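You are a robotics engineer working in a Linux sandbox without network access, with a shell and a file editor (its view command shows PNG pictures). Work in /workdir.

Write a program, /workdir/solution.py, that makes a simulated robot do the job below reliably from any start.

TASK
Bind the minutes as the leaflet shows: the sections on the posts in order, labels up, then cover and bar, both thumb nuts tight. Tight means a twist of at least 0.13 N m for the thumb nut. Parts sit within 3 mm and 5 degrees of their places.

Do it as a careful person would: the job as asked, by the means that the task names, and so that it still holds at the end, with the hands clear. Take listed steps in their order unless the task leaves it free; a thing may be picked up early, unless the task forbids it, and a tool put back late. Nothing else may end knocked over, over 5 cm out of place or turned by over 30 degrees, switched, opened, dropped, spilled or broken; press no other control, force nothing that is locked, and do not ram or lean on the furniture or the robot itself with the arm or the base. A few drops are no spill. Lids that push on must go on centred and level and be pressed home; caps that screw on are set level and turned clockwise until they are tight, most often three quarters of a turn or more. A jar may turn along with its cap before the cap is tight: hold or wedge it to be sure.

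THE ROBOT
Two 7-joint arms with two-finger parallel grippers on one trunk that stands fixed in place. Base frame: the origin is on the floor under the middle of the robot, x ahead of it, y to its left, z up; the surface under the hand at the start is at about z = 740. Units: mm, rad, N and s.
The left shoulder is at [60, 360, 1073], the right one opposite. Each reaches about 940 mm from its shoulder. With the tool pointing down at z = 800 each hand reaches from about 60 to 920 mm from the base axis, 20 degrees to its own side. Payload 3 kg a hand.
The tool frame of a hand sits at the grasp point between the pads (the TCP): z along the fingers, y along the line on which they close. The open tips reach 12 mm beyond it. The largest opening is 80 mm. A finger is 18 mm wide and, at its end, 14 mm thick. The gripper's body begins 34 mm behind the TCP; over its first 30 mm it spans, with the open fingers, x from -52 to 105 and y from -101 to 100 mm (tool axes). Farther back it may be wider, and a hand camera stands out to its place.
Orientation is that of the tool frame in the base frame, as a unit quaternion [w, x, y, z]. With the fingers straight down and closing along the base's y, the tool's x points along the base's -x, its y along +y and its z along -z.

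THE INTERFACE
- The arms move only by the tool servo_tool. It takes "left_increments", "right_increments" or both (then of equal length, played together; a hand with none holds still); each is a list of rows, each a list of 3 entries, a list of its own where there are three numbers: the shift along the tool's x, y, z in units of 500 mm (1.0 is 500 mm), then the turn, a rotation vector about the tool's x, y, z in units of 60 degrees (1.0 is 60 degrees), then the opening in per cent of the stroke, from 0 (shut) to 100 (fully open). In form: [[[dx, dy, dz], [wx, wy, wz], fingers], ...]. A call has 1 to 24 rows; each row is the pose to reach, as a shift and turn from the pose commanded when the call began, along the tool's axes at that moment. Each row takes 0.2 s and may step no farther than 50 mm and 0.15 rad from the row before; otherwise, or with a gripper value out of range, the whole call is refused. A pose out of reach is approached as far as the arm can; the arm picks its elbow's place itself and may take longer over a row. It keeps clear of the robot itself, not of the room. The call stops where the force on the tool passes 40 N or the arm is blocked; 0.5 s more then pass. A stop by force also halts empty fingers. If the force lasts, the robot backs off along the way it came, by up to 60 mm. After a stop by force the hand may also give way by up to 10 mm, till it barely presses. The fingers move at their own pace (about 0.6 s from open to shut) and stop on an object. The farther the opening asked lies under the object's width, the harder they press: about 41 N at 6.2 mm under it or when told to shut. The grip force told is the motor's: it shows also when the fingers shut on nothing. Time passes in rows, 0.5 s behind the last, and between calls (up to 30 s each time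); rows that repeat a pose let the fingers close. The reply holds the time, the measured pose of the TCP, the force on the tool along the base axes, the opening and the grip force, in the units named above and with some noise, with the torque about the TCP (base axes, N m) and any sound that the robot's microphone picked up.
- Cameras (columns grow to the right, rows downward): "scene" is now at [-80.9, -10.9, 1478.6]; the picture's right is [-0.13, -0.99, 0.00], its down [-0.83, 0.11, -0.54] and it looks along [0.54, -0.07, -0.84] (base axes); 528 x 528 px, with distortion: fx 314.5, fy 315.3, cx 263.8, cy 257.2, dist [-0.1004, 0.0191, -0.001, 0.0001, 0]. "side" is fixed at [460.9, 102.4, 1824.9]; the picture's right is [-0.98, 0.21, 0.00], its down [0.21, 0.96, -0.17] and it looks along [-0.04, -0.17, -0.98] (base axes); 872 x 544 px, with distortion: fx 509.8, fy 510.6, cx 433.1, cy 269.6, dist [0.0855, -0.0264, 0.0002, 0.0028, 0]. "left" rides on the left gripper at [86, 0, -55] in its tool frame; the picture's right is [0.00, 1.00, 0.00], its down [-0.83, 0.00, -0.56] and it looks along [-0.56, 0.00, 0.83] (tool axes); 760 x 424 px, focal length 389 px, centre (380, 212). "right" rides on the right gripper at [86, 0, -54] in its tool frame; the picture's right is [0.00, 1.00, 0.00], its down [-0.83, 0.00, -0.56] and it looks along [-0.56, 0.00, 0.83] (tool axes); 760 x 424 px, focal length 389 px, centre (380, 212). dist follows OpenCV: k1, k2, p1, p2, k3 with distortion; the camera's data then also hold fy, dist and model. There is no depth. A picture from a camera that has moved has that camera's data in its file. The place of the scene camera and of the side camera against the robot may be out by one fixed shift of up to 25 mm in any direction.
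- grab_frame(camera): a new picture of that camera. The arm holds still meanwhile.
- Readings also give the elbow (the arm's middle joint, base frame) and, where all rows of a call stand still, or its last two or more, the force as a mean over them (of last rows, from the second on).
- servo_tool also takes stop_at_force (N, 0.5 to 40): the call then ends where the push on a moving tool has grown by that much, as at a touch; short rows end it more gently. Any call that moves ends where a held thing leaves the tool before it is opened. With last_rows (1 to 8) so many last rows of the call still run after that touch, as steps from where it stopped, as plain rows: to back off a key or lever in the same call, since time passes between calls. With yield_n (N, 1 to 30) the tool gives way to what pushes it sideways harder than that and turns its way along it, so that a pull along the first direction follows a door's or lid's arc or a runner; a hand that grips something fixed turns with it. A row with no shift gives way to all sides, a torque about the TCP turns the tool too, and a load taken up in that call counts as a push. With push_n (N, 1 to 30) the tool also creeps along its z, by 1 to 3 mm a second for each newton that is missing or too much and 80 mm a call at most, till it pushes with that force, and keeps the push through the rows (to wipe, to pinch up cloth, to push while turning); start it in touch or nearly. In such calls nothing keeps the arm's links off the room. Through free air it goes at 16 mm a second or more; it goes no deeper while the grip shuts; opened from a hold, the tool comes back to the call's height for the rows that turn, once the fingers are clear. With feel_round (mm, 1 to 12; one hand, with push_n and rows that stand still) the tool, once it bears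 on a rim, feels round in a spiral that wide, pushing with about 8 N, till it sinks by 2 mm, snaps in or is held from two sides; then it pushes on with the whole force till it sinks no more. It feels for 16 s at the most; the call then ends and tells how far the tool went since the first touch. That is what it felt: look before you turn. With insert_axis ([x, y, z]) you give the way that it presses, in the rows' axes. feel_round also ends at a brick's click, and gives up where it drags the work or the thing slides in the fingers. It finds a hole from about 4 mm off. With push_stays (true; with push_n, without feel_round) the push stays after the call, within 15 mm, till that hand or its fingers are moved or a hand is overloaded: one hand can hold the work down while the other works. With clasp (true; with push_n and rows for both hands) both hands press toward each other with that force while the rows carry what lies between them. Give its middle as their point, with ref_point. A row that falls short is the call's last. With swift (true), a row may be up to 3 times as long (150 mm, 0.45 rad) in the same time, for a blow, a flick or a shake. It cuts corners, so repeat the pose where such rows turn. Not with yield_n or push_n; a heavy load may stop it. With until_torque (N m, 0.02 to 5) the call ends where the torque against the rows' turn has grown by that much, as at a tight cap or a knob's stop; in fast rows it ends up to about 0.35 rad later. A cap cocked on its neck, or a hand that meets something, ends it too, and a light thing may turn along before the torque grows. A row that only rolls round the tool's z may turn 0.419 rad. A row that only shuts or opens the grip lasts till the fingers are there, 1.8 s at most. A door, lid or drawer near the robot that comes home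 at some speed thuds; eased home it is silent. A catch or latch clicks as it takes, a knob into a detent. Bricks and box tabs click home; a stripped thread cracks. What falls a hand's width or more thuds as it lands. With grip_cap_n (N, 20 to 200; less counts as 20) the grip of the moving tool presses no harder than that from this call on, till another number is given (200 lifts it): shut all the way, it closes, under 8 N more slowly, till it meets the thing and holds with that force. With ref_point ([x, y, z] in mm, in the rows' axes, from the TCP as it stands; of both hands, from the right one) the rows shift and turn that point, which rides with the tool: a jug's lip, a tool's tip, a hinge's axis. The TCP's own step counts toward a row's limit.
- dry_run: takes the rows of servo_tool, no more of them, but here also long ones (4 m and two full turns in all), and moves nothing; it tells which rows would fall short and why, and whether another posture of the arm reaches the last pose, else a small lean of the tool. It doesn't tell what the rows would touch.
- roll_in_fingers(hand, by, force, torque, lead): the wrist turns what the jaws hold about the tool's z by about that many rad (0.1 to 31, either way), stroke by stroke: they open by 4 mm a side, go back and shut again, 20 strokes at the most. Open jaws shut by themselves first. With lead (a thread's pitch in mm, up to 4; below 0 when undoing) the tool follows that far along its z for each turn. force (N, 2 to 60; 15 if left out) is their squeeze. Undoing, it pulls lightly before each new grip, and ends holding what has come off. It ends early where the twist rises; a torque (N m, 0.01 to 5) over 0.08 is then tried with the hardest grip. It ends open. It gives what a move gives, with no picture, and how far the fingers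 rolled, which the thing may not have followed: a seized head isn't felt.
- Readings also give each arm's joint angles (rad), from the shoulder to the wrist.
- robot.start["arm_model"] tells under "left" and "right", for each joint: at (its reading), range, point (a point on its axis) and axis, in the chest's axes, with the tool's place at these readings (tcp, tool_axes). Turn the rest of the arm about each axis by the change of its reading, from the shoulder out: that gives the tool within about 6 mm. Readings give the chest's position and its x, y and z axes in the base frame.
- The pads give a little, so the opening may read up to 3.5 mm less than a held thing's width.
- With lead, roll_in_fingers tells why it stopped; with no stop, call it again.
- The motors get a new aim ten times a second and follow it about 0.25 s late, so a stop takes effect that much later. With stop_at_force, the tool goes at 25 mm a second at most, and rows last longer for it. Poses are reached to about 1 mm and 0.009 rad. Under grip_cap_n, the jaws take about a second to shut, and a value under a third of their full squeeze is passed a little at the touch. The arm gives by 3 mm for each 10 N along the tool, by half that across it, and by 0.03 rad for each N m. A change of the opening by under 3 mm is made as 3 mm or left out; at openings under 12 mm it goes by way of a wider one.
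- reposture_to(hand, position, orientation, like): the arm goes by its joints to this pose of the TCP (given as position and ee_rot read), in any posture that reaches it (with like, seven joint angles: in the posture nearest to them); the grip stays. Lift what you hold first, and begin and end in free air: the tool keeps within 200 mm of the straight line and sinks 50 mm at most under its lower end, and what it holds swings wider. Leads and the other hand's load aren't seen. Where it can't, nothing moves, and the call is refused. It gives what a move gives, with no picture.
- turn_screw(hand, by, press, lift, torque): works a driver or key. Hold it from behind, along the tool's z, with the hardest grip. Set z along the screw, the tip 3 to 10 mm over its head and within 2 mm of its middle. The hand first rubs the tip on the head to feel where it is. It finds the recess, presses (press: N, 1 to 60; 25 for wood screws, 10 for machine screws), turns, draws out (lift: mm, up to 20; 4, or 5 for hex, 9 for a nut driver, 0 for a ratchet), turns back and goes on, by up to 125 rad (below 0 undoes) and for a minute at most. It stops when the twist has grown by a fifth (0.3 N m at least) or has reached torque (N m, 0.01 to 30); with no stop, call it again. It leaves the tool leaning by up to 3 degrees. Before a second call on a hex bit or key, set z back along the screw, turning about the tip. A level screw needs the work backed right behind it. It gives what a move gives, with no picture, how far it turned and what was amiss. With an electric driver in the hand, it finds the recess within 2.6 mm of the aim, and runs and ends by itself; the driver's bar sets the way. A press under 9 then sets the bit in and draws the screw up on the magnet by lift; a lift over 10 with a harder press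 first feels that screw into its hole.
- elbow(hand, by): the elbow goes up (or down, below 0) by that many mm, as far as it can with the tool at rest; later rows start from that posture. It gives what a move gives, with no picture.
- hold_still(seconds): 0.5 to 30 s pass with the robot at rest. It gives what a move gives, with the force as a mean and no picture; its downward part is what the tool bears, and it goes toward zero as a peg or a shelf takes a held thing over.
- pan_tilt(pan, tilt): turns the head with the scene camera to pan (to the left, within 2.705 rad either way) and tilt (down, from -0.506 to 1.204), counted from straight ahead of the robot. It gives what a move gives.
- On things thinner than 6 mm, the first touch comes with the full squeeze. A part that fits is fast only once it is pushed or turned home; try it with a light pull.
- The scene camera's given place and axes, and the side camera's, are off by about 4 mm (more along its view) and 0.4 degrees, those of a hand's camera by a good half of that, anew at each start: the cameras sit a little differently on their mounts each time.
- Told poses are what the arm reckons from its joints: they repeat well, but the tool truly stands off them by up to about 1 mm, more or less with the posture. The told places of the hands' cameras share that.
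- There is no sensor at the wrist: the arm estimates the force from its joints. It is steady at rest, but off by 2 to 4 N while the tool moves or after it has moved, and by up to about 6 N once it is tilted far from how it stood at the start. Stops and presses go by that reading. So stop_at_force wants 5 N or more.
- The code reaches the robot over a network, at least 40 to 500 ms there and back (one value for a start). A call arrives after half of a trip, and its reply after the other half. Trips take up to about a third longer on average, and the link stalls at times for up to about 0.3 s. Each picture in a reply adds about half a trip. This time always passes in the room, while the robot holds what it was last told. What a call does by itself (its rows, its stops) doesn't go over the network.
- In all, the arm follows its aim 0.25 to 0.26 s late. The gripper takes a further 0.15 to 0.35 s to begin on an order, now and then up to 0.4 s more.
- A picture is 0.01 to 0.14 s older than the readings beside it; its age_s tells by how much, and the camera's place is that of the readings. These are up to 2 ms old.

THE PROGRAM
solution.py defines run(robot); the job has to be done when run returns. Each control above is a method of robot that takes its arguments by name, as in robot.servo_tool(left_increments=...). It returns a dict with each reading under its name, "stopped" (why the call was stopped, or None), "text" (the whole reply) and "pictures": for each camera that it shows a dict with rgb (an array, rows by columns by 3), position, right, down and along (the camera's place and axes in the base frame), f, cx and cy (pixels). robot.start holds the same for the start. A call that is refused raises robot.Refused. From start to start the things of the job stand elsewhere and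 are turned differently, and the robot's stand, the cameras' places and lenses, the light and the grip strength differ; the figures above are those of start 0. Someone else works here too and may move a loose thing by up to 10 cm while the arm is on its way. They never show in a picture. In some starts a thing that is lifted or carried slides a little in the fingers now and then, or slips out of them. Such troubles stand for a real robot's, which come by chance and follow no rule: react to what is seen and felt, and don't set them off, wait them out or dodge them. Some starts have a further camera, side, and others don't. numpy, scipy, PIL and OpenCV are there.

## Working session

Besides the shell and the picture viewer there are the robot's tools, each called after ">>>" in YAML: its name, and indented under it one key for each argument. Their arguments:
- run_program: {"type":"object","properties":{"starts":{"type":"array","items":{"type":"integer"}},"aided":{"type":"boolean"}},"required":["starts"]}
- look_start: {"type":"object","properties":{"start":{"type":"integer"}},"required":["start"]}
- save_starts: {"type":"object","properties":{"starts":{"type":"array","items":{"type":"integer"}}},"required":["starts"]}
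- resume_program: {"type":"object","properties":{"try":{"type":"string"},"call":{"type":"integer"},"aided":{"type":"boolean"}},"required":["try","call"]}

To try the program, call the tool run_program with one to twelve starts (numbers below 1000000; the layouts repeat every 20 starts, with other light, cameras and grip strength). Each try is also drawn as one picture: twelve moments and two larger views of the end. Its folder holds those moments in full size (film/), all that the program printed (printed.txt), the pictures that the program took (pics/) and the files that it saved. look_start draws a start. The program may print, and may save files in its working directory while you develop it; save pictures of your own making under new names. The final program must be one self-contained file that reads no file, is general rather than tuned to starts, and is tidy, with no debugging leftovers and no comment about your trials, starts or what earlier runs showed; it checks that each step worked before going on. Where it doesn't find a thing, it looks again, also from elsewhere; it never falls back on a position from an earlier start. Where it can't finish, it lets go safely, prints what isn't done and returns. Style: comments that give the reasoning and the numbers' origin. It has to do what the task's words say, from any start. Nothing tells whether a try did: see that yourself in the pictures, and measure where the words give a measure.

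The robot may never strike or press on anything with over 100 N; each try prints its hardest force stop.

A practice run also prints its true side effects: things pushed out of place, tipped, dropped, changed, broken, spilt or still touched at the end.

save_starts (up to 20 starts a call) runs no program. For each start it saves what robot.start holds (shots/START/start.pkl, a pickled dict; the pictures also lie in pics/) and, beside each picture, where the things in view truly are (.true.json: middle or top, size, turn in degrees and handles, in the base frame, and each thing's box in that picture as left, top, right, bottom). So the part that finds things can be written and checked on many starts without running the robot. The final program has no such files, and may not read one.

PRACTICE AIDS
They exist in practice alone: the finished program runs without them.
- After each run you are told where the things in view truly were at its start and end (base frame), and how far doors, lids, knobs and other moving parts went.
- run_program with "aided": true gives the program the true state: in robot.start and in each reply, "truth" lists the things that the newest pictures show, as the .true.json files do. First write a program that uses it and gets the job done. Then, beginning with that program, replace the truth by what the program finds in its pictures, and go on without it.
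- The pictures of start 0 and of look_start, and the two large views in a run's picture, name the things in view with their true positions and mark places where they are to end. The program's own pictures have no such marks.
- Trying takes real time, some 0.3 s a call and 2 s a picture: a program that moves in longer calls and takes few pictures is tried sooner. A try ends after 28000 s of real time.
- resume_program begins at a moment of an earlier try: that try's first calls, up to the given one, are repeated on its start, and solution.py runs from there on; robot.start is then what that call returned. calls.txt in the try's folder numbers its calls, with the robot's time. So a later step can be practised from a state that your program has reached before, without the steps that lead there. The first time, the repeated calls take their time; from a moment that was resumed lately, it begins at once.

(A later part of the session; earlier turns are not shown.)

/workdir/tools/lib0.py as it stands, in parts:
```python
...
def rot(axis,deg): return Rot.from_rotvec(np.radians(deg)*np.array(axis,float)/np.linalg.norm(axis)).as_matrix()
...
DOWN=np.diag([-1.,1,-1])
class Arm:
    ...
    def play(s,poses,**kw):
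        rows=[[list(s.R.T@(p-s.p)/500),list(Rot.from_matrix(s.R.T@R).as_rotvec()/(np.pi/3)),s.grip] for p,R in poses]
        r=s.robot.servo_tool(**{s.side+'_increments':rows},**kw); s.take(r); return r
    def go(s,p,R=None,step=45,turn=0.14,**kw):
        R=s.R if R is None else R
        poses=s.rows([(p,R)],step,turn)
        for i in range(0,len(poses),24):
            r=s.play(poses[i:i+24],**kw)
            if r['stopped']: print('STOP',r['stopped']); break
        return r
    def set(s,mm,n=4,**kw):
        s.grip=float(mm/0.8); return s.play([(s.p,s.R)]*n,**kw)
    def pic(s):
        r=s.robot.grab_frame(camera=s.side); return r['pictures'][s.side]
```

>>> run_program:
  starts: [0]
  aided: true

```text
start 0: the program ran to its end; ended at 23 s after 23 calls; force stops 0; side effects: none; picture: runs/002_start0/film.png
truly, at the start (base frame, mm): orange section middle [408.0, -268.0, 829.0], turned 41.0 degrees; purple section middle [408.0, -385.0, 829.0], turned 40.0 degrees; blue section middle [408.0, -190.0, 829.0], turned 40.0 degrees; green section middle [408.0, -307.0, 829.0], turned 39.0 degrees; yellow section middle [408.0, -229.0, 829.0], turned 38.0 degrees; red section middle [408.0, -346.0, 829.0], turned 38.0 degrees; binder cover middle [408.0, -424.0, 825.0], turned -52.0 degrees; clamp bar middle [418.0, 160.0, 763.0], turned -90.0 degrees; thumb nut middle [484.0, 328.0, 756.0], turned 1.0 degrees; thumb nut middle [319.0, 235.0, 756.0], turned 61.0 degrees; binder back middle [423.0, -30.0, 774.0], turned -90.0 degrees; binder leaflet middle [715.0, -41.0, 873.0], turned -79.0 degrees; binding board middle [388.0, -50.0, 764.0], turned -90.0 degrees; white lead middle [494.0, -640.0, 743.0]; white plug middle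 [585.0, -604.0, 747.0], turned -90.0 degrees; white plug middle [585.0, -676.0, 747.0], turned -90.0 degrees
truly, at the end (base frame, mm): orange section middle [408.0, -268.0, 829.0], turned 41.0 degrees; purple section middle [408.0, -385.0, 829.0], turned 40.0 degrees; blue section middle [408.0, -190.0, 829.0], turned 40.0 degrees; green section middle [408.0, -307.0, 829.0], turned 39.0 degrees; yellow section middle [408.0, -229.0, 829.0], turned 38.0 degrees; red section middle [408.0, -346.0, 829.0], turned 38.0 degrees; binder cover middle [408.0, -424.0, 825.0], turned -52.0 degrees; clamp bar middle [418.0, 160.0, 763.0], turned -90.0 degrees; thumb nut middle [484.0, 328.0, 756.0], turned 1.0 degrees; thumb nut middle [319.0, 235.0, 756.0], turned 61.0 degrees; binder back middle [423.0, -30.0, 774.0], turned -90.0 degrees; white lead middle [494.0, -640.0, 743.0]; binding board middle [388.0, -50.0, 764.0], turned -90.0 degrees; white plug middle [585.0, -604.0, 747.0], turned -90.0 degrees; white plug middle [585.0, -676.0, 747.0], turned -90.0 degrees; binder leaflet middle [715.0, -41.0, 873.0], turned -79.0 degrees
050.1]
right_ee_rot: [0.0, 0.002, 1.0, 0.0]
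right_force: [0.7, 0.0, 0.5]
right_moment: [-0.01, 0.15, -0.03]
right_opening: 80.0
right_grasp_force: 0.0
right_joint angles: [-0.185, -0.695, 0.0, 2.765, -0.002, 1.072, -0.182]
right_elbow: [-76.0, -335.2, 1369.1]
right joints allow a turn about the tool's z of: [3.142, -4.363]
chest position: [-0.1, -0.1, 1072.9]
chest axes: [[1.0, 0.0, 0.0], [0.0, 1.0, 0.0], [0.0, 0.0, 1.0]]
head pan, tilt: [-0.131, 1.0]
dict_keys(['stopped', 'text', 'clock', 'left_position', 'left_ee_rot', 'left_force', 'left_moment', 'left_opening', 'left_grasp_force', 'left_joint angles', 'left_elbow', 'right_position', 'right_ee_rot', 'right_force', 'right_moment', 'right_opening', 'right_grasp_force', 'right_joint angles', 'right_elbow', "right joints allow a turn about the tool's z of", 'chest position', 'chest axes', 'head pan, tilt', 'truth', 'pictures']) dict_keys([])
clock: 2.7
left_position: [470.0, -40.1, 1080.2]
left_ee_rot: [0.131, -0.001, 0.991, 0.002]
left_force: [-2.3, 0.5, -0.6]
left_moment: [-0.06, -0.19, -0.03]
left_opening: 80.0
left_grasp_force: 0.0
left_joint angles: [0.567, -0.017, 0.25, 2.119, -0.248, 0.876, 0.963]
left_elbow: [112.0, 303.0, 1390.1]
right_position: [380.5, -420.0, 1050.1]
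right_ee_rot: [0.0, 0.002, 1.0, 0.0]
right_force: [1.0, 0.3, 1.5]
right_moment: [-0.1, 0.03, 0.07]
right_opening: 80.0
right_grasp_force: 0.1
right_joint angles: [-0.185, -0.695, 0.0, 2.765, -0.002, 1.07, -0.182]
right_elbow: [-76.0, -335.2, 1369.1]
left joints allow a turn about the tool's z of: [4.538, -1.047]
chest position: [0.0, -0.0, 1072.9]
chest axes: [[1.0, 0.0, -0.0001], [0.0, 1.0, -0.0001], [0.0001, 0.0001, 1.0]]
head pan, tilt: [-0.131, 1.0]
clock: 14.1
left_position: [407.5, -19.9, 880.1]
left_ee_rot: [0.182, 0.685, 0.681, -0.186]
left_force: [-1.4, -0.1, -1.6]
left_moment: [0.2, 0.02, 0.08]
left_opening: 80.0
left_grasp_force: 0.1
left_joint angles: [-0.307, 0.401, 1.108, 2.536, 0.538, 0.08, -1.403]
left_elbow: [232.0, 337.1, 1350.0]
right_position: [380.2, -419.6, 1050.2]
right_ee_rot: [0.0, 0.002, 1.0, 0.0]
right_force: [0.3, -0.6, 0.1]
right_moment: [0.03, 0.08, 0.03]
right_opening: 80.0
right_grasp_force: 0.0
right_joint angles: [-0.185, -0.696, 0.0, 2.766, 0.0, 1.072, -0.182]
right_elbow: [-77.1, -334.0, 1367.9]
left joints allow a turn about the tool's z of: [3.491, -3.84]
chest position: [0.0, 0.1, 1072.9]
chest axes: [[1.0, 0.0, -0.0001], [0.0, 1.0, -0.0001], [0.0001, 0.0001, 1.0]]
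head pan, tilt: [-0.131, 1.0]
```

```bash
cd /workdir; ls runs/002_start0 runs/002_start0/pics; cat runs/002_start0/calls.txt | cut -c1-200 | head -30
cat > tools/mont.py <<'E'
import sys
from PIL import Image
import numpy as np
# usage: mont.py out cols gain files...
out,cols,gain=sys.argv[1],int(sys.argv[2]),float(sys.argv[3]); fs=sys.argv[4:]
ims=[Image.open(f).convert('RGB') for f in fs]
w=max(i.width for i in ims);h=max(i.height for i in ims)
W=Image.new('RGB',(w*cols,h*((len(ims)+cols-1)//cols)))
for k,i in enumerate(ims):
    a=np.array(i)
    a=(255*(a/255.)**(1/gain)).astype(np.uint8)
    W.paste(Image.fromarray(a),((k%cols)*w,(k//cols)*h))
W.save(out)
E
python3 tools/mont.py tmp/m.png 2 1.3 $(ls runs/002_start0/pics/*left.png | tail -6)
python3 tools/mont.py tmp/m2.png 2 1.3 $(ls runs/002_start0/pics/*right.png | tail -4)
```

```text
runs/002_start0:
calls.txt
film
film.png
pics
printed.txt
solution.py

runs/002_start0/pics:
000_left.json
000_left.png
000_right.json
000_right.png
000_scene.json
000_scene.png
000_side.json
000_side.png
003_left.json
003_left.png
005_left.json
005_left.png
008_left.json
008_left.png
010_left.json
010_left.png
012_left.json
012_left.png
016_left.json
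016_left.png
020_right.json
020_right.png
022_right.json
022_right.png
024_right.json
024_right.png
027_right.json
027_right.png
1 1.5 s servo_tool
2 2.7 s servo_tool
3 2.7 s grab_frame
4 4.3 s servo_tool
5 4.3 s grab_frame
6 5.6 s servo_tool
7 5.7 s grab_frame
8 7.1 s servo_tool
9 7.1 s grab_frame
10 8.7 s servo_tool
11 8.8 s grab_frame
12 11.0 s servo_tool
13 14.1 s servo_tool
14 14.1 s grab_frame
15 17.1 s servo_tool
16 18.3 s servo_tool
17 18.3 s grab_frame
18 19.5 s servo_tool
19 19.6 s grab_frame
20 20.8 s servo_tool
21 20.8 s grab_frame
22 22.6 s servo_tool
23 22.6 s grab_frame
```

View /workdir/tmp/m.png

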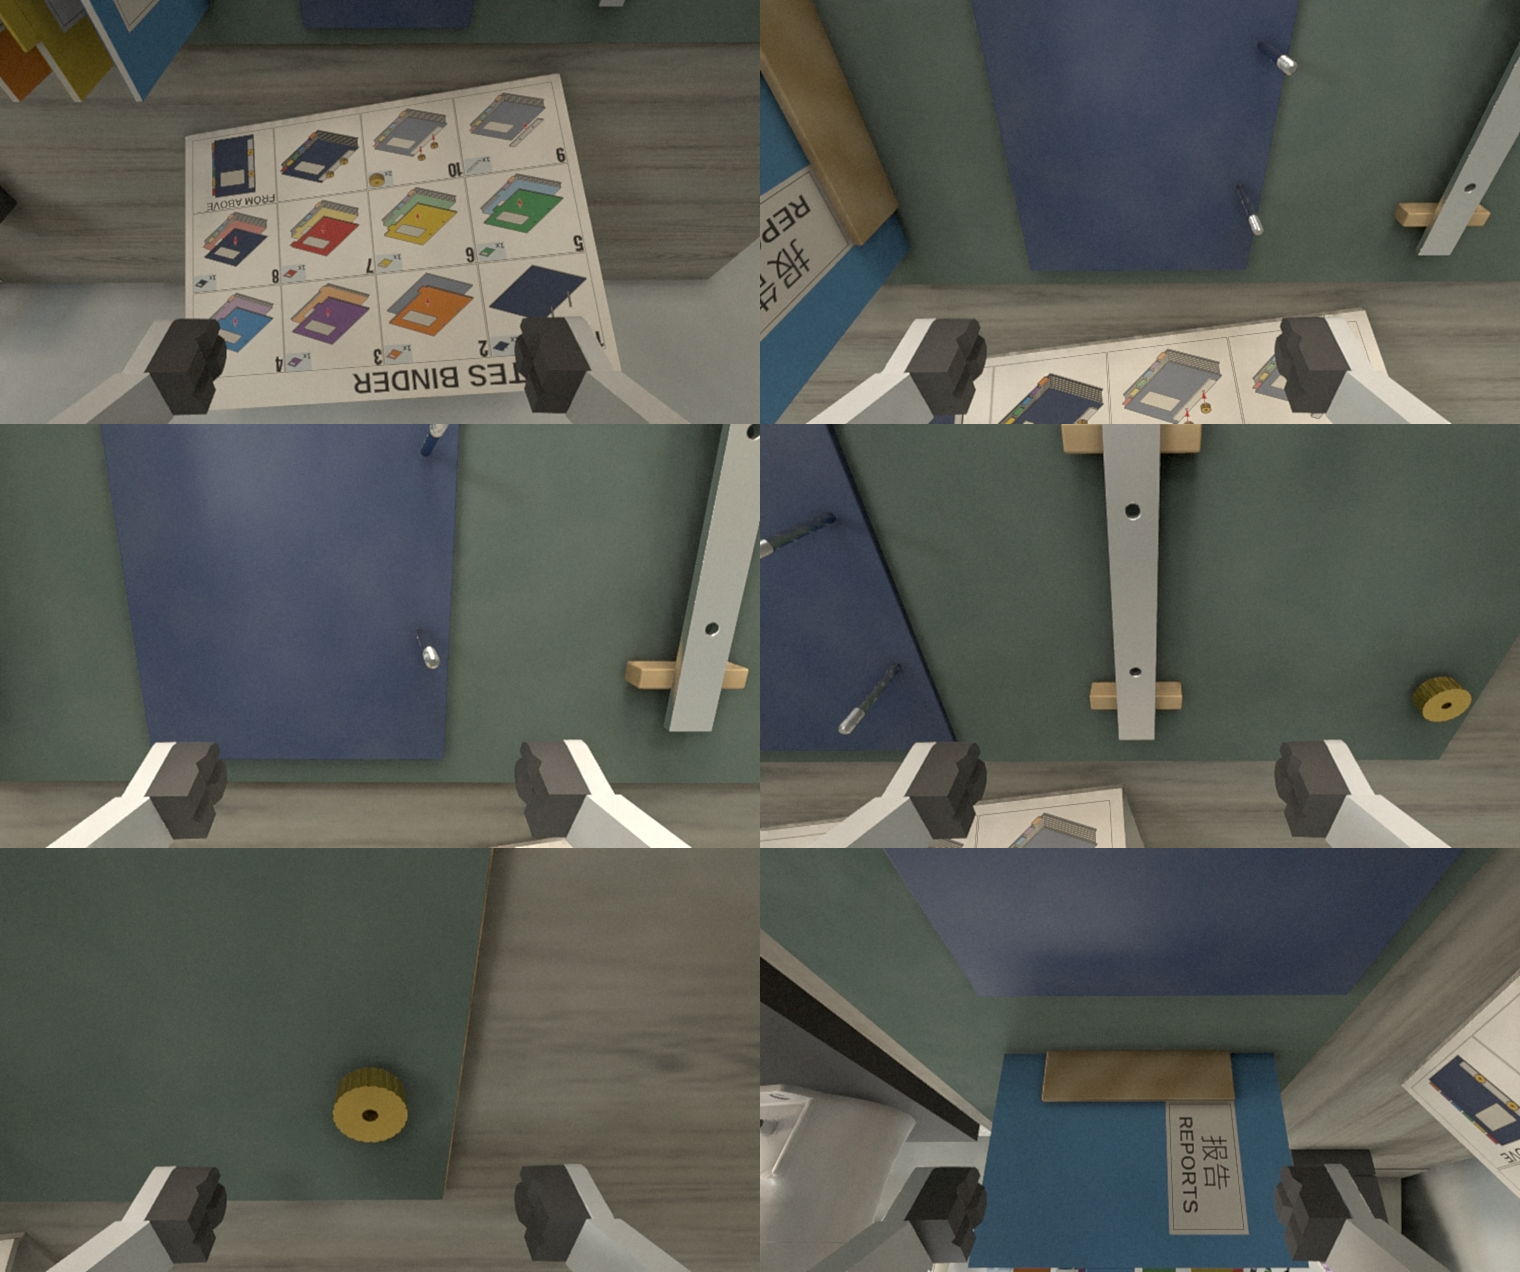

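View /workdir/tmp/m2.png

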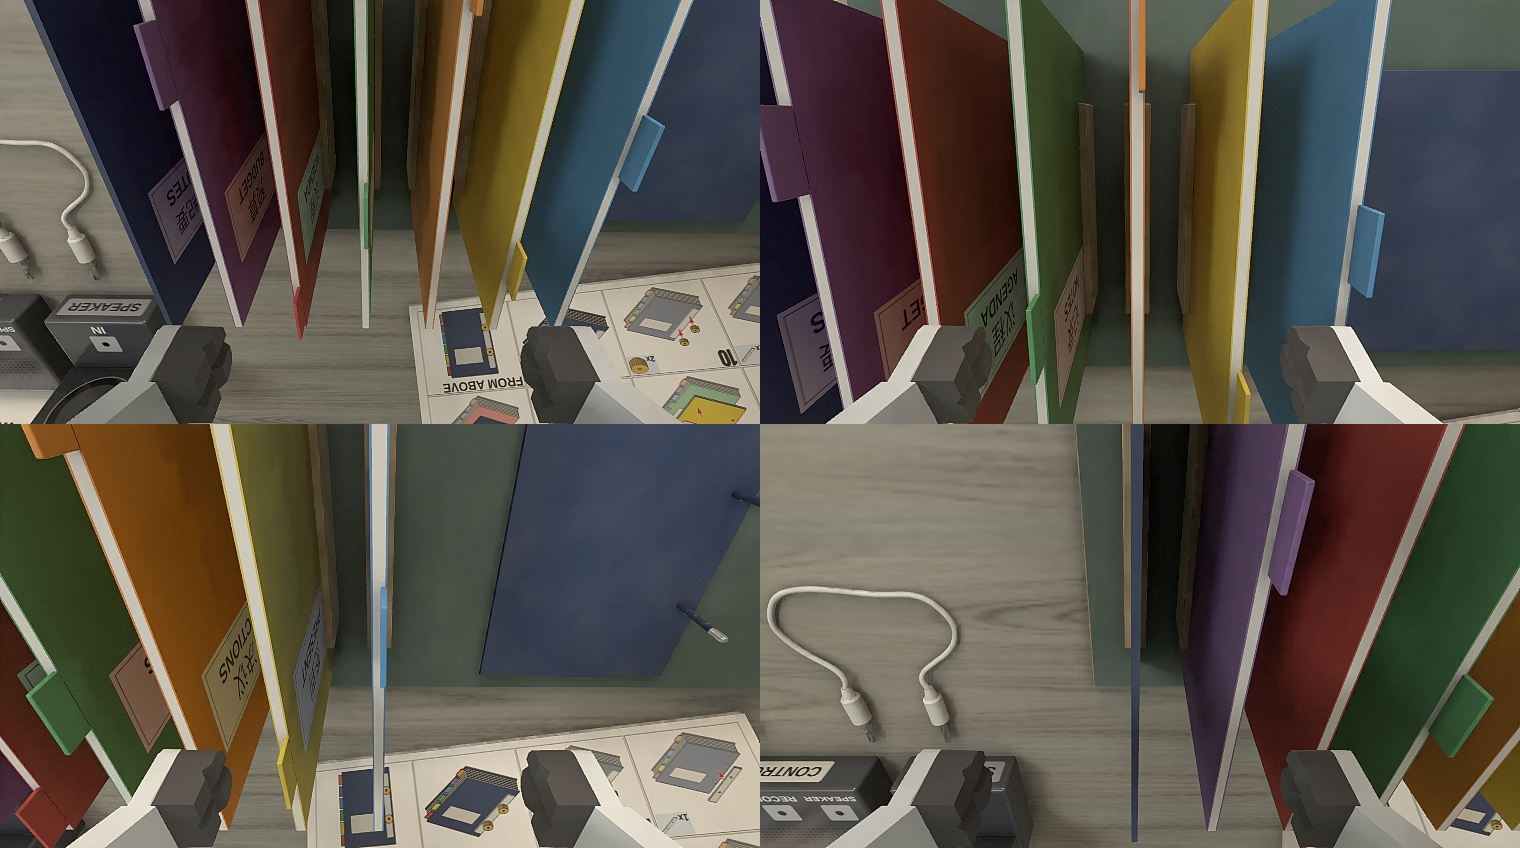

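```bash
cd /workdir; cat >> tools/lib0.py <<'E'
def look_at(cam_target, along, right):
    """tool pose such that camera sits at cam_target looking along"""
    along=np.array(along,float);along/=np.linalg.norm(along)
    right=np.array(right,float);right-=along*(right@along);right/=np.linalg.norm(right)
    down=np.cross(along,right)
    Ct=np.array([[0,1,0],[-0.827,0,-0.562],[-0.562,0,0.827]]).T
    R=np.array([right,down,along]).T@Ct.T
    R=Rot.from_matrix(R).as_matrix()
    return np.array(cam_target,float)-R@np.array([86,0,-55.]),R
def tr(r,name):
    for t in r.get('truth',{}).get('things',[]) if isinstance(r.get('truth'),dict) else r.get('truth',[]):
        if name in t['name']: print('   T',{k:v for k,v in t.items() if k!='box'})
E
cat > tools/e2.py <<'E'
def run(robot):
    L=Arm(robot,'left');R=Arm(robot,'right')
    print(str(robot.start['truth'])[:300])
    L.go([450,200,1000],DOWN)
    R.grip=22/0.8
    R.go([408,-268,960],DOWN)
    r=R.go([408,-268,890],DOWN,step=20); print(R.p,R.opening,R.f)
    r=R.set(0,5); print(r['text'])
    r=R.go([408,-268,1075],DOWN,step=25); print(R.p,R.opening,R.f)
    r=robot.hold_still(seconds=2); print(r['right_force'],r['right_moment'])
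    Rt=rot(X,35)@DOWN
    r=R.go([423,-60,1030],DOWN); 
    r=R.go([423,-41,930],Rt); print(r['text'])
    r=robot.grab_frame(camera='scene'); tr(r,'orange')
    R.pic()
    p,Rl=look_at([423,170,900],[0,-1,-0.6],[1,0,0]);print(p,Rl)
    r=L.go(p+[0,50,50],Rl); L.pic()
    r=L.go(p,Rl); L.pic();print(r['text'])
    p,Rl=look_at([423,130,860],[0,-1,-0.45],[1,0,0]);print(p,Rl)
    r=robot.grab_frame(camera='side'); tr(r,'orange')
E
cat tools/lib0.py tools/e2.py > solution.py; python3 - <<'E'
exec(open('/workdir/tools/lib0.py').read())
print(look_at([423,170,900],[0,-1,-0.6],[1,0,0]))
print(look_at([423,170,900],[0,-1,-0.6],[-1,0,0]))
E
```

```text
(array([423.        ,  68.85220194, 886.21149216]), array([[ 1.04083409e-17,  1.00000000e+00,  5.55111512e-17],
       [ 9.07502021e-01,  1.04083409e-17, -4.20047713e-01],
       [-4.20047713e-01,  5.55111512e-17, -9.07502021e-01]]))
(array([423.        , 110.23470576, 817.24065247]), array([[ 5.55111512e-17, -1.00000000e+00, -1.66533454e-16],
       [ 5.64294396e-02,  1.66533454e-16, -9.98406590e-01],
       [ 9.98406590e-01,  5.55111512e-17,  5.64294396e-02]]))
```

>>> run_program:
  starts: [0]
  aided: true

```text
start 0: the program ran to its end; ended at 18 s after 15 calls; force stops 0; side effects: minutes orange is still touched; picture: runs/003_start0/film.png
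truly, at the start (base frame, mm): orange section middle [408.0, -268.0, 829.0], turned 41.0 degrees; purple section middle [408.0, -385.0, 829.0], turned 40.0 degrees; blue section middle [408.0, -190.0, 829.0], turned 40.0 degrees; green section middle [408.0, -307.0, 829.0], turned 39.0 degrees; yellow section middle [408.0, -229.0, 829.0], turned 38.0 degrees; red section middle [408.0, -346.0, 829.0], turned 38.0 degrees; binder cover middle [408.0, -424.0, 825.0], turned -52.0 degrees; clamp bar middle [418.0, 160.0, 763.0], turned -90.0 degrees; thumb nut middle [484.0, 328.0, 756.0], turned 1.0 degrees; thumb nut middle [319.0, 235.0, 756.0], turned 61.0 degrees; binder back middle [423.0, -30.0, 774.0], turned -90.0 degrees; binder leaflet middle [715.0, -41.0, 873.0], turned -79.0 degrees; binding board middle [388.0, -50.0, 764.0], turned -90.0 degrees; white lead middle [494.0, -640.0, 743.0]; white plug middle [585.0, -604.0, 747.0], turned -90.0 degrees; white plug middle [585.0, -676.0, 747.0], turned -90.0 degrees
truly, at the end (base frame, mm): orange section middle [423.0, -7.0, 879.0], turned -90.0 degrees; purple section middle [408.0, -385.0, 829.0], turned 48.0 degrees; blue section middle [408.0, -190.0, 829.0], turned 47.0 degrees; green section middle [408.0, -307.0, 829.0], turned 46.0 degrees; yellow section middle [408.0, -229.0, 829.0], turned 45.0 degrees; red section middle [408.0, -346.0, 829.0], turned 45.0 degrees; binder cover middle [408.0, -424.0, 825.0], turned -51.0 degrees; clamp bar middle [418.0, 160.0, 763.0], turned -90.0 degrees; thumb nut middle [484.0, 328.0, 756.0], turned 1.0 degrees; thumb nut middle [319.0, 235.0, 756.0], turned 61.0 degrees; binder back middle [423.0, -30.0, 774.0], turned -90.0 degrees; binding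 board middle [388.0, -50.0, 764.0], turned -90.0 degrees; binder leaflet middle [715.0, -41.0, 873.0], turned -79.0 degrees
 -4.014]
chest position: [-0.1, -0.1, 1072.9]
chest axes: [[1.0, 0.0, 0.0], [0.0, 1.0, 0.0], [0.0, 0.0, 1.0]]
head pan, tilt: [-0.131, 1.0]
[ 408.3 -269.1 1074.8] 4.8 [ 0.8  1.  -1.2]
[0.6, 0.9, -0.7] [-0.19, 0.06, -0.02]
clock: 14.0
left_position: [450.1, 199.9, 1000.2]
left_ee_rot: [0.0, 0.0, 1.0, 0.0]
left_force: [-0.4, -0.5, -0.1]
left_moment: [0.03, 0.09, -0.04]
left_opening: 80.0
left_grasp_force: 0.0
left_joint angles: [0.372, -0.283, 0.017, 2.576, 0.005, 0.848, 0.386]
left_elbow: [51.0, 362.0, 1399.1]
right_position: [423.3, -40.4, 929.5]
right_ee_rot: [0.0, 0.003, 0.954, 0.298]
right_force: [1.7, -0.9, -1.8]
right_moment: [0.0, 0.07, 0.17]
right_opening: 4.8
right_grasp_force: 41.0
right_joint angles: [0.291, -0.012, 0.391, 2.555, 1.222, 0.492, -0.389]
right_elbow: [120.0, -309.1, 1390.2]
right joints allow a turn about the tool's z of: [2.443, -3.142]
chest position: [0.0, -0.1, 1072.9]
chest axes: [[1.0, 0.0, -0.0001], [0.0, 1.0, 0.0], [0.0001, 0.0, 1.0]]
head pan, tilt: [-0.131, 1.0]
   T {'name': 'orange section', 'centre': [423.0, -7.0, 879.0], 'size': [161.0, 210.0, 5.0], 'yaw': -89.0, 'tilt': 55, 'foot_top_z': [810.0, 947.0]}
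[423.          68.85220194 886.21149216] [[ 1.04083409e-17  1.00000000e+00  5.55111512e-17]
 [ 9.07502021e-01  1.04083409e-17 -4.20047713e-01]
 [-4.20047713e-01  5.55111512e-17 -9.07502021e-01]]
clock: 18.2
left_position: [423.2, 69.1, 886.0]
left_ee_rot: [0.149, 0.69, 0.692, -0.153]
left_force: [-1.1, -0.2, -1.7]
left_moment: [0.07, 0.08, 0.16]
left_opening: 80.0
left_grasp_force: 0.1
left_joint angles: [1.014, 0.073, -0.335, 2.576, 1.045, 0.415, -1.84]
left_elbow: [136.0, 288.9, 1382.0]
right_position: [423.2, -40.3, 930.0]
right_ee_rot: [0.0, 0.004, 0.954, 0.299]
right_force: [2.3, -0.3, -0.6]
right_moment: [-0.1, -0.04, 0.16]
right_opening: 4.8
right_grasp_force: 40.8
right_joint angles: [0.291, -0.014, 0.391, 2.557, 1.22, 0.494, -0.387]
right_elbow: [120.0, -309.1, 1390.2]
left joints allow a turn about the tool's z of: [1.745, -3.84]
chest position: [-0.3, 0.3, 1072.9]
chest axes: [[1.0, 0.0, 0.0001], [0.0, 1.0, -0.0004], [-0.0001, 0.0004, 1.0]]
head pan, tilt: [-0.131, 1.0]
[423.          27.93309049 858.17079701] [[ 1.45716772e-16  1.00000000e+00 -1.11022302e-16]
 [ 8.51968178e-01 -1.87350135e-16 -5.23593567e-01]
 [-5.23593567e-01  0.00000000e+00 -8.51968178e-01]]
   T {'name': 'orange section', 'centre': [423.0, -7.0, 879.0], 'size': [161.0, 210.0, 5.0], 'yaw': -90.0, 'tilt': 55, 'foot_top_z': [811.0, 948.0]}
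```

```bash
cd /workdir; ls runs/003_start0/pics runs/003_start0/film; python3 tools/mont.py tmp/m.png 2 1.3 $(ls runs/003_start0/pics/0[01][1-9]*.png runs/003_start0/pics/010*.png 2>/dev/null); head -20 runs/003_start0/printed.txt
```

```text
runs/003_start0/film:
00_0s.png
01_0s.png
02_6s.png
03_6s.png
04_6s.png
05_12s.png
06_12s.png
07_14s.png
08_14s.png
09_14s.png
10_18s.png
11_18s.png

runs/003_start0/pics:
000_left.json
000_left.png
000_right.json
000_right.png
000_scene.json
000_scene.png
000_side.json
000_side.png
011_scene.json
011_scene.png
012_right.json
012_right.png
014_left.json
014_left.png
016_left.json
016_left.png
017_side.json
017_side.png
[{'name': 'orange section', 'centre': [408.0, -268.0, 829.0], 'size': [161.0, 210.0, 5.0], 'yaw': 41.0, 'tilt': 90, 'foot_top_z': [749.0, 910.0]}, {'name': 'purple section', 'centre': [408.0, -385.0, 829.0], 'size': [161.0, 210.0, 5.0], 'yaw': 40.0, 'tilt': 90, 'foot_top_z': [749.0, 910.0]}, {'name'
[ 408.4 -267.3  890.6] 21.6 [-0.2 -0.2  1.4]
clock: 6.1
left_position: [449.9, 199.8, 1000.2]
left_ee_rot: [0.0, 0.0, 1.0, 0.0]
left_force: [-0.7, -0.3, -1.2]
left_mean force: [-0.65, -0.31, -1.12]
left_moment: [-0.04, 0.04, 0.06]
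left_opening: 80.0
left_grasp_force: 0.1
left_joint angles: [0.372, -0.283, 0.017, 2.576, 0.007, 0.848, 0.384]
left_elbow: [51.0, 362.0, 1399.1]
right_position: [408.4, -267.4, 890.4]
right_ee_rot: [0.003, -0.001, 1.0, 0.001]
right_force: [0.2, -1.2, 1.5]
right_mean force: [0.19, -1.07, 1.4]
right_moment: [0.0, -0.14, 0.07]
right_opening: 4.8
right_grasp_force: 40.7
right_joint angles: [-0.002, -0.201, 0.29, 2.852, 0.126, 0.478, 0.169]
```

View /workdir/tmp/m.png

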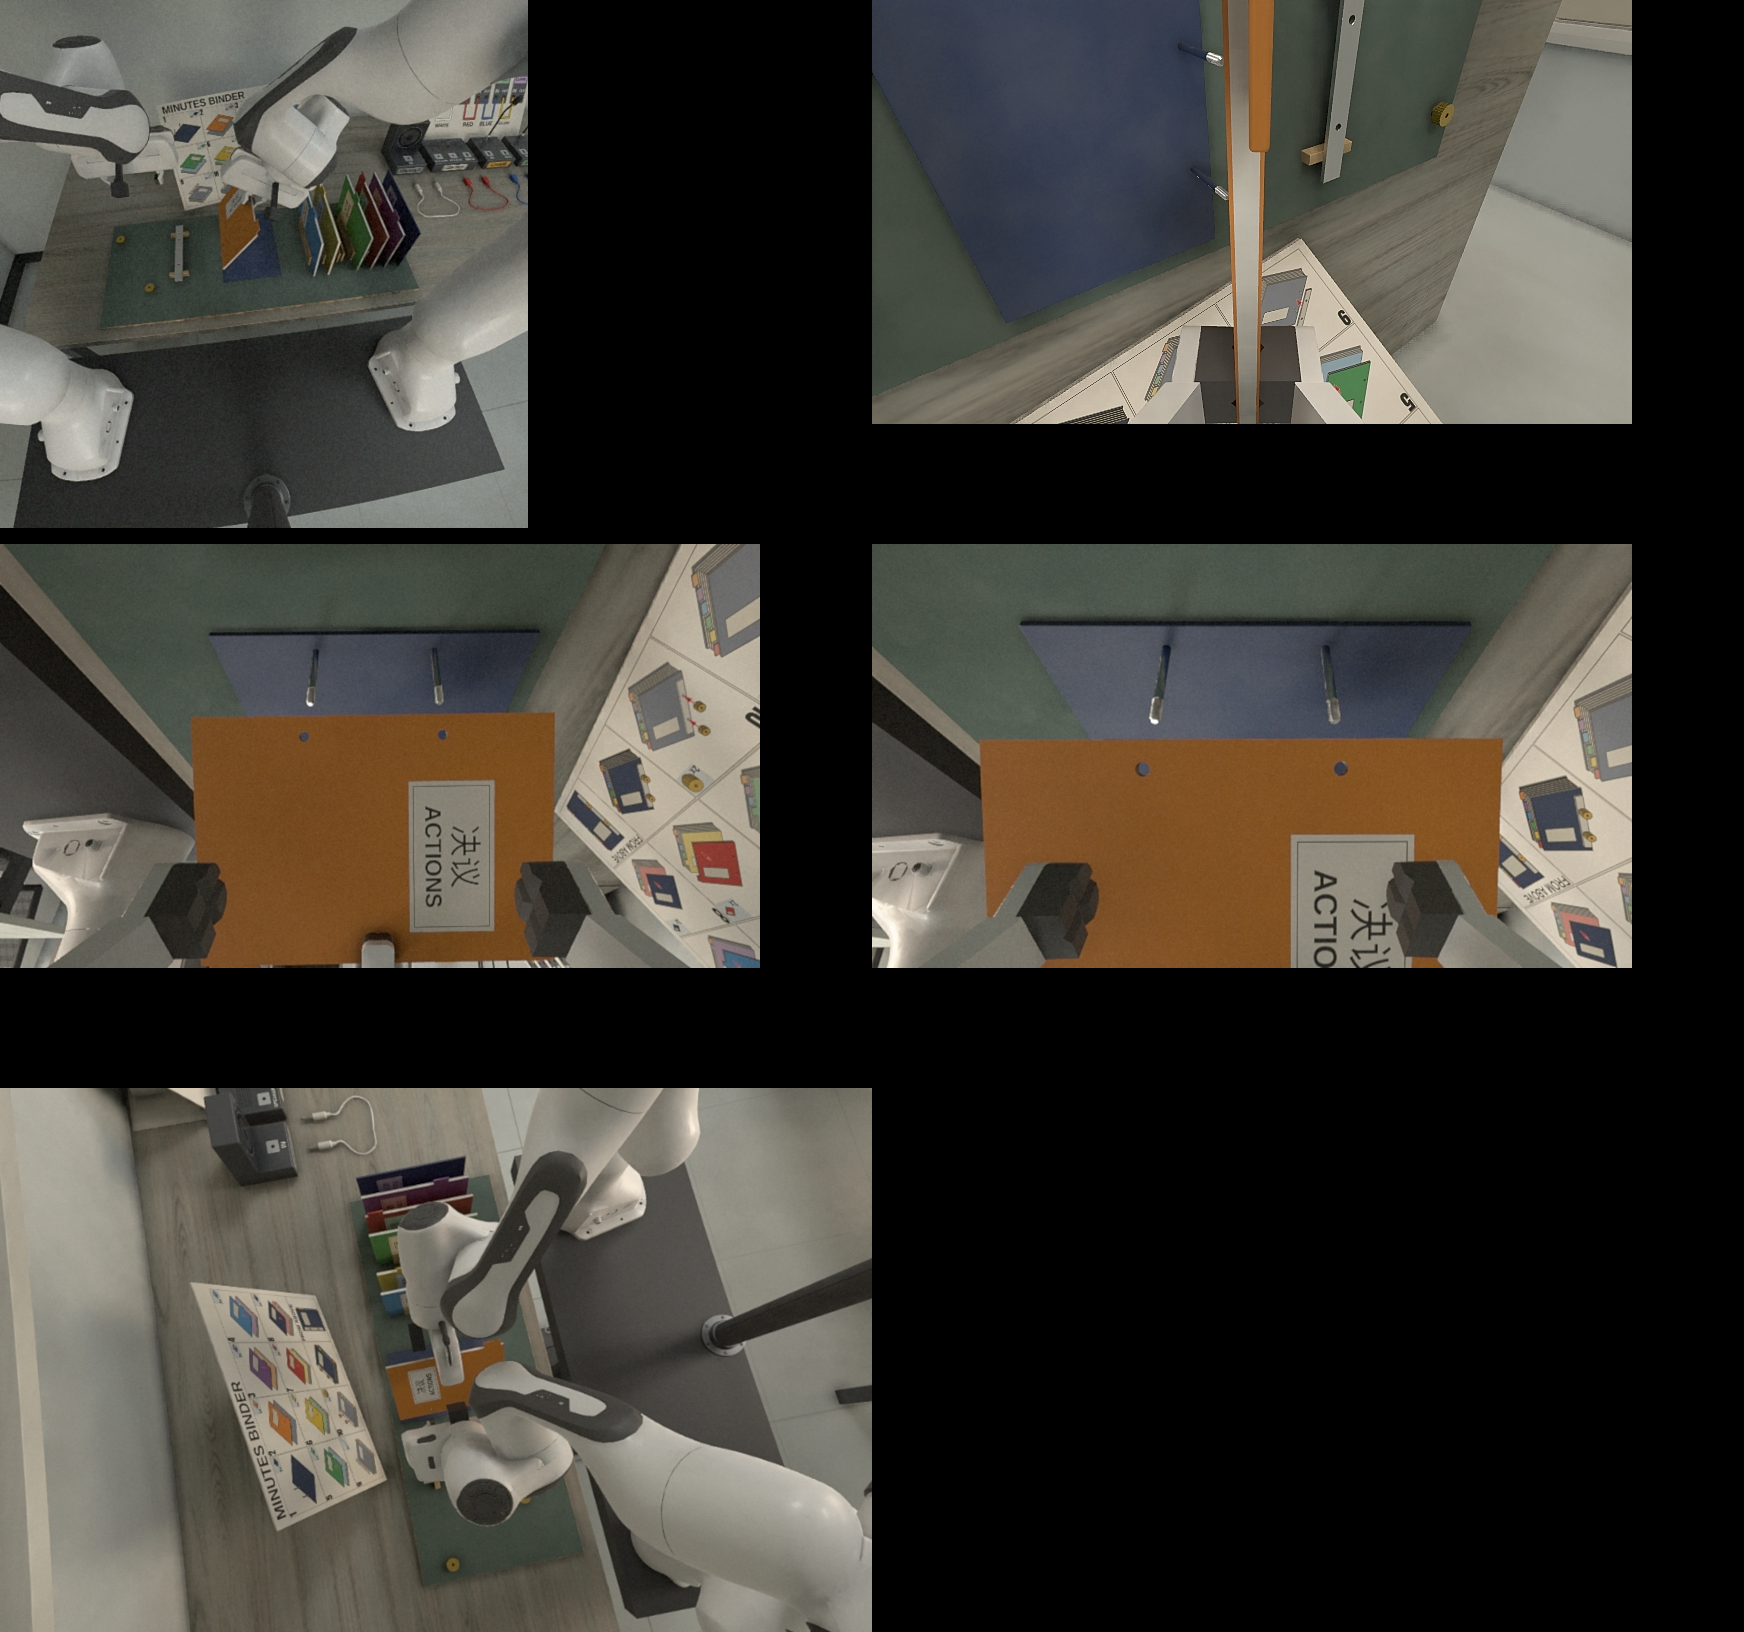

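View /workdir/runs/003_start0/film.png

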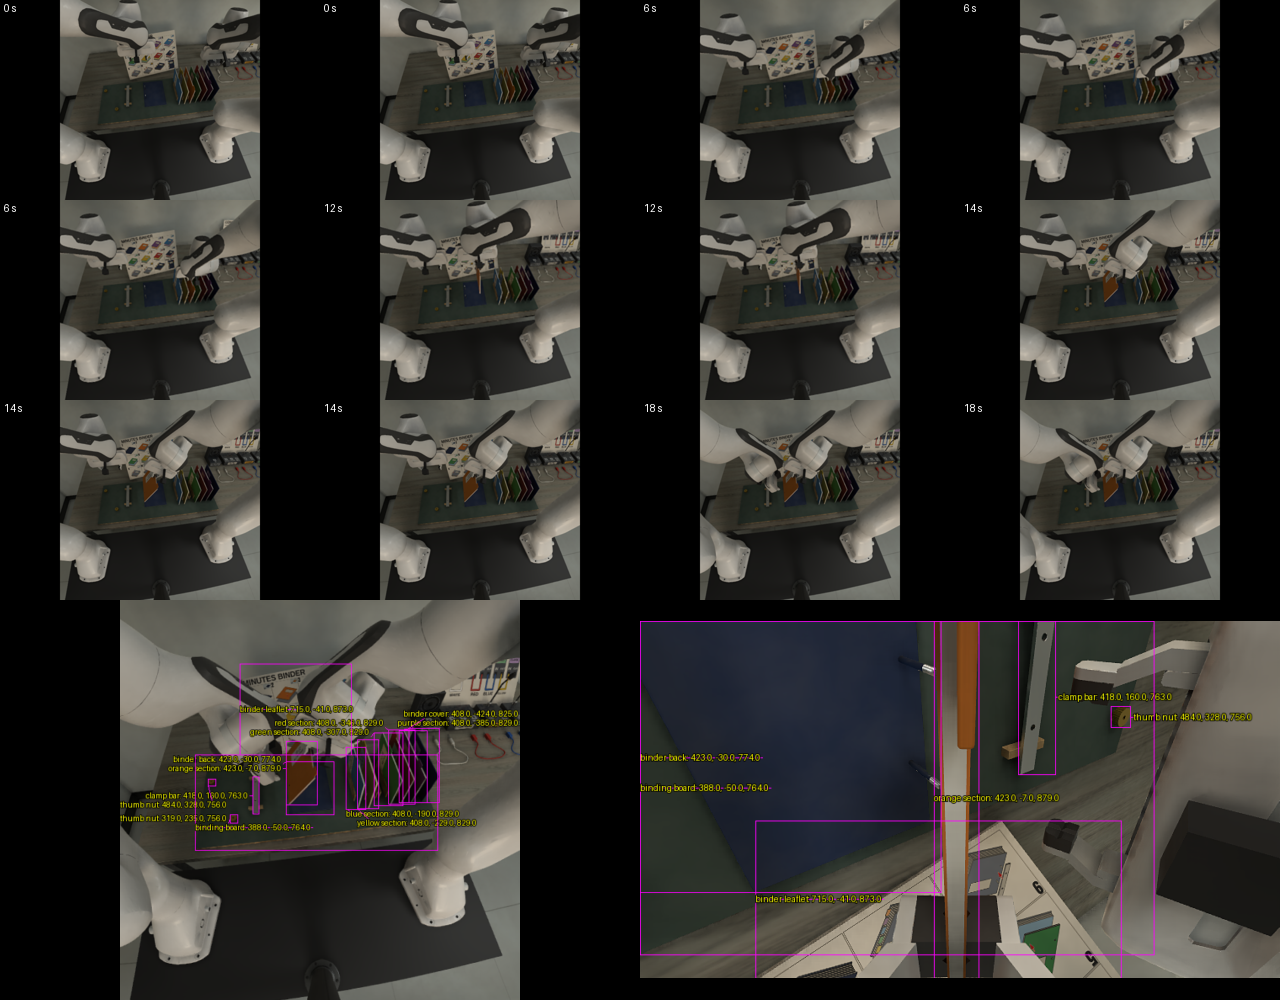

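```bash
cd /workdir; cat > tools/crop.py <<'E'
import sys
from PIL import Image
import numpy as np
# crop.py out scale gain  file x0 y0 x1 y1 [file x0 y0 x1 y1 ...]
out,sc,gain=sys.argv[1],int(sys.argv[2]),float(sys.argv[3]); a=sys.argv[4:]
ims=[]
for k in range(0,len(a),5):
    im=Image.open(a[k]).convert('RGB').crop([int(v) for v in a[k+1:k+5]])
    im=im.resize((im.width*sc,im.height*sc),Image.BICUBIC)
    ims.append((255*(np.array(im)/255.)**(1/gain)).astype(np.uint8))
W=Image.new('RGB',(sum(i.shape[1]+4 for i in ims),max(i.shape[0] for i in ims)))
x=0
for i in ims: W.paste(Image.fromarray(i),(x,0)); x+=i.shape[1]+4
W.save(out)
E
f=runs/003_start0/pics/016_left.png; python3 tools/crop.py tmp/m.png 6 1.3 $f 250 90 320 250 $f 430 90 500 250 runs/002_start0/pics/010_left.png 60 220 160 330; cat runs/003_start0/pics/016_left.json
```

```text
{"position": [423.6, 168.8, 899.0], "right": [1.0, 0.0029, -0.0065], "down": [0.0072, -0.5161, 0.8565], "along": [-0.0009, -0.8565, -0.5161], "f": 388.8, "cx": 380.0, "cy": 212.0, "age_s": 0.094}
```

View /workdir/tmp/m.png

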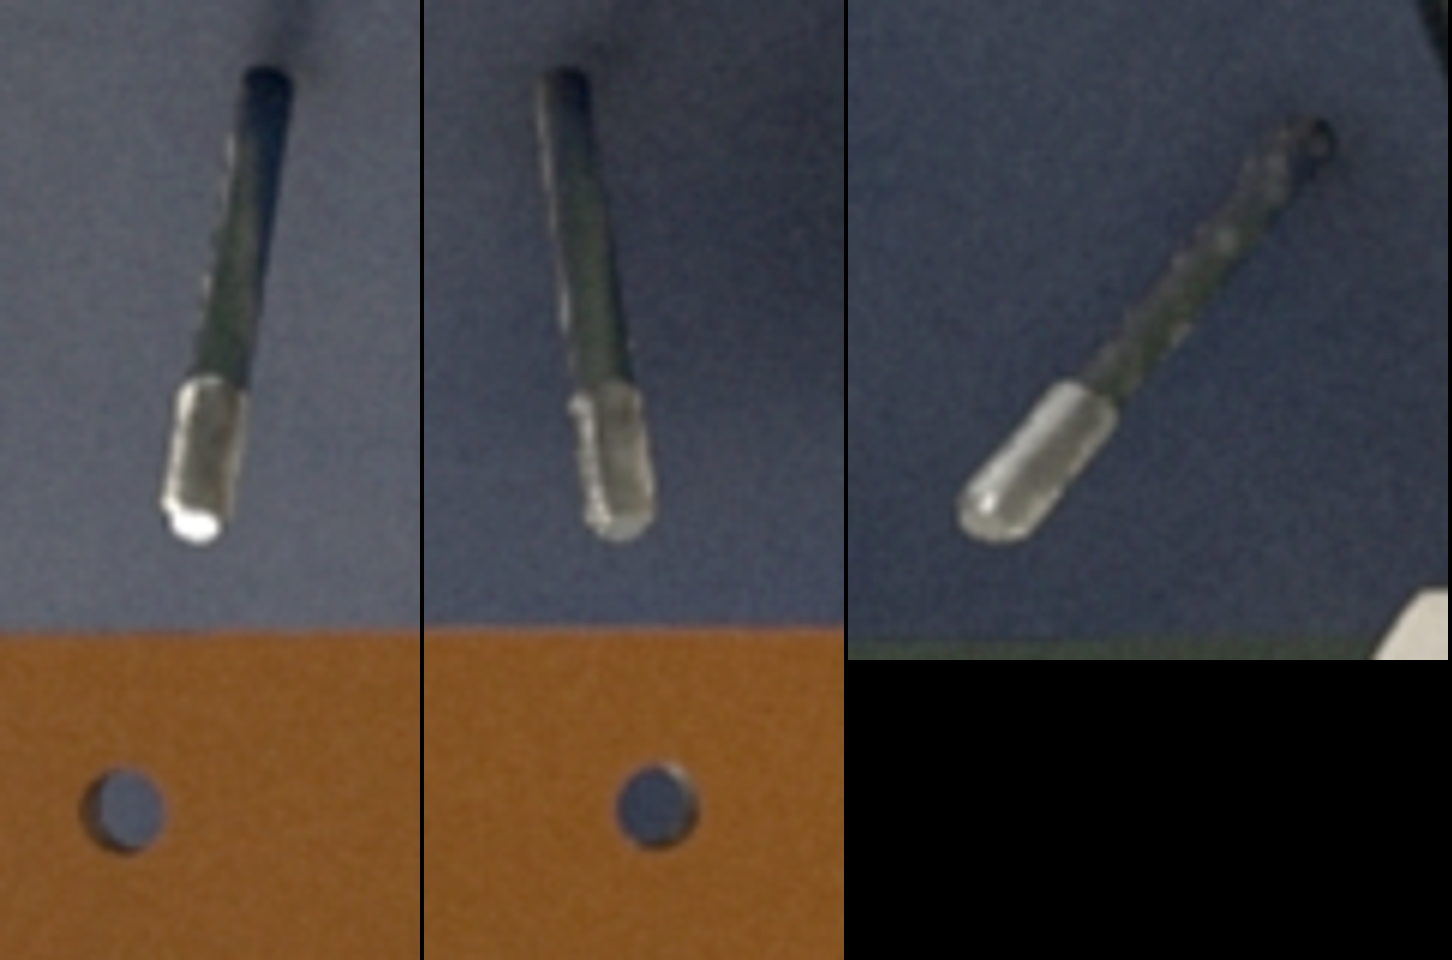

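```bash
cd /workdir; cat runs/003_start0/calls.txt; cat > tools/e3.py <<'E'
def run(robot):
    L=Arm(robot,'left');R=Arm(robot,'right')
    Rt=R.R.copy(); p0=R.p.copy()
    n=np.array([0,.819,.574])
    tgt=p0+[0.7,2.2,-24.4]
    R.go(tgt+[0,3,5],Rt,step=8); L.pic(); R.pic()
    r=R.go(tgt,Rt,step=1.5); print(R.p-tgt,R.f); L.pic(); R.pic(); tr(r,'orange')
    C=np.array([423,31,796.5])
    p,Rl=look_at([423,200,900],[0,-1,-0.5],[1,0,0]); L.go(p+[0,20,0],Rl)
    R.grip=12/0.8; r=R.play([(tgt,Rt)]*4); tr(robot.grab_frame(camera='right'),'orange');L.pic()
    R.grip=100; r=R.play([(tgt,Rt)]*5); tr(robot.grab_frame(camera='right'),'orange');L.pic()
    def pose(th,tau,s):
        th,tau=np.radians([th,tau])
        E=C+138*np.array([0,-np.cos(th),np.sin(th)])
        Rr=rot(X,90-np.degrees(tau))@DOWN
        return E+40*Rr[:,1]+s*Rr[:,2],Rr
    print(pose(39,55,4)[0],R.p)
    for th,tau,s in [(30,63,4),(22,70,3),(15,75,2),(8,78,1),(0,80,0),(-8,80,-1)]:
        p,Rr=pose(th,tau,s); p[0]=tgt[0]
        r=R.go(p,Rr,step=6,turn=0.04); print(th,R.p,R.f); tr(robot.grab_frame(camera='right'),'orange');L.pic()
    R.go(R.p+[0,0,100])
    tr(robot.grab_frame(camera='right'),'orange');L.pic()
E
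cat tools/lib0.py tools/e3.py > solution.py
```

```text
1 1.4 s servo_tool
2 2.8 s servo_tool
3 4.1 s servo_tool
4 6.1 s servo_tool
5 8.2 s servo_tool
6 10.8 s hold_still
7 12.4 s servo_tool
8 14.0 s servo_tool
9 14.1 s grab_frame
10 14.2 s grab_frame
11 17.2 s servo_tool
12 17.2 s grab_frame
13 18.2 s servo_tool
14 18.3 s grab_frame
15 18.4 s grab_frame
```

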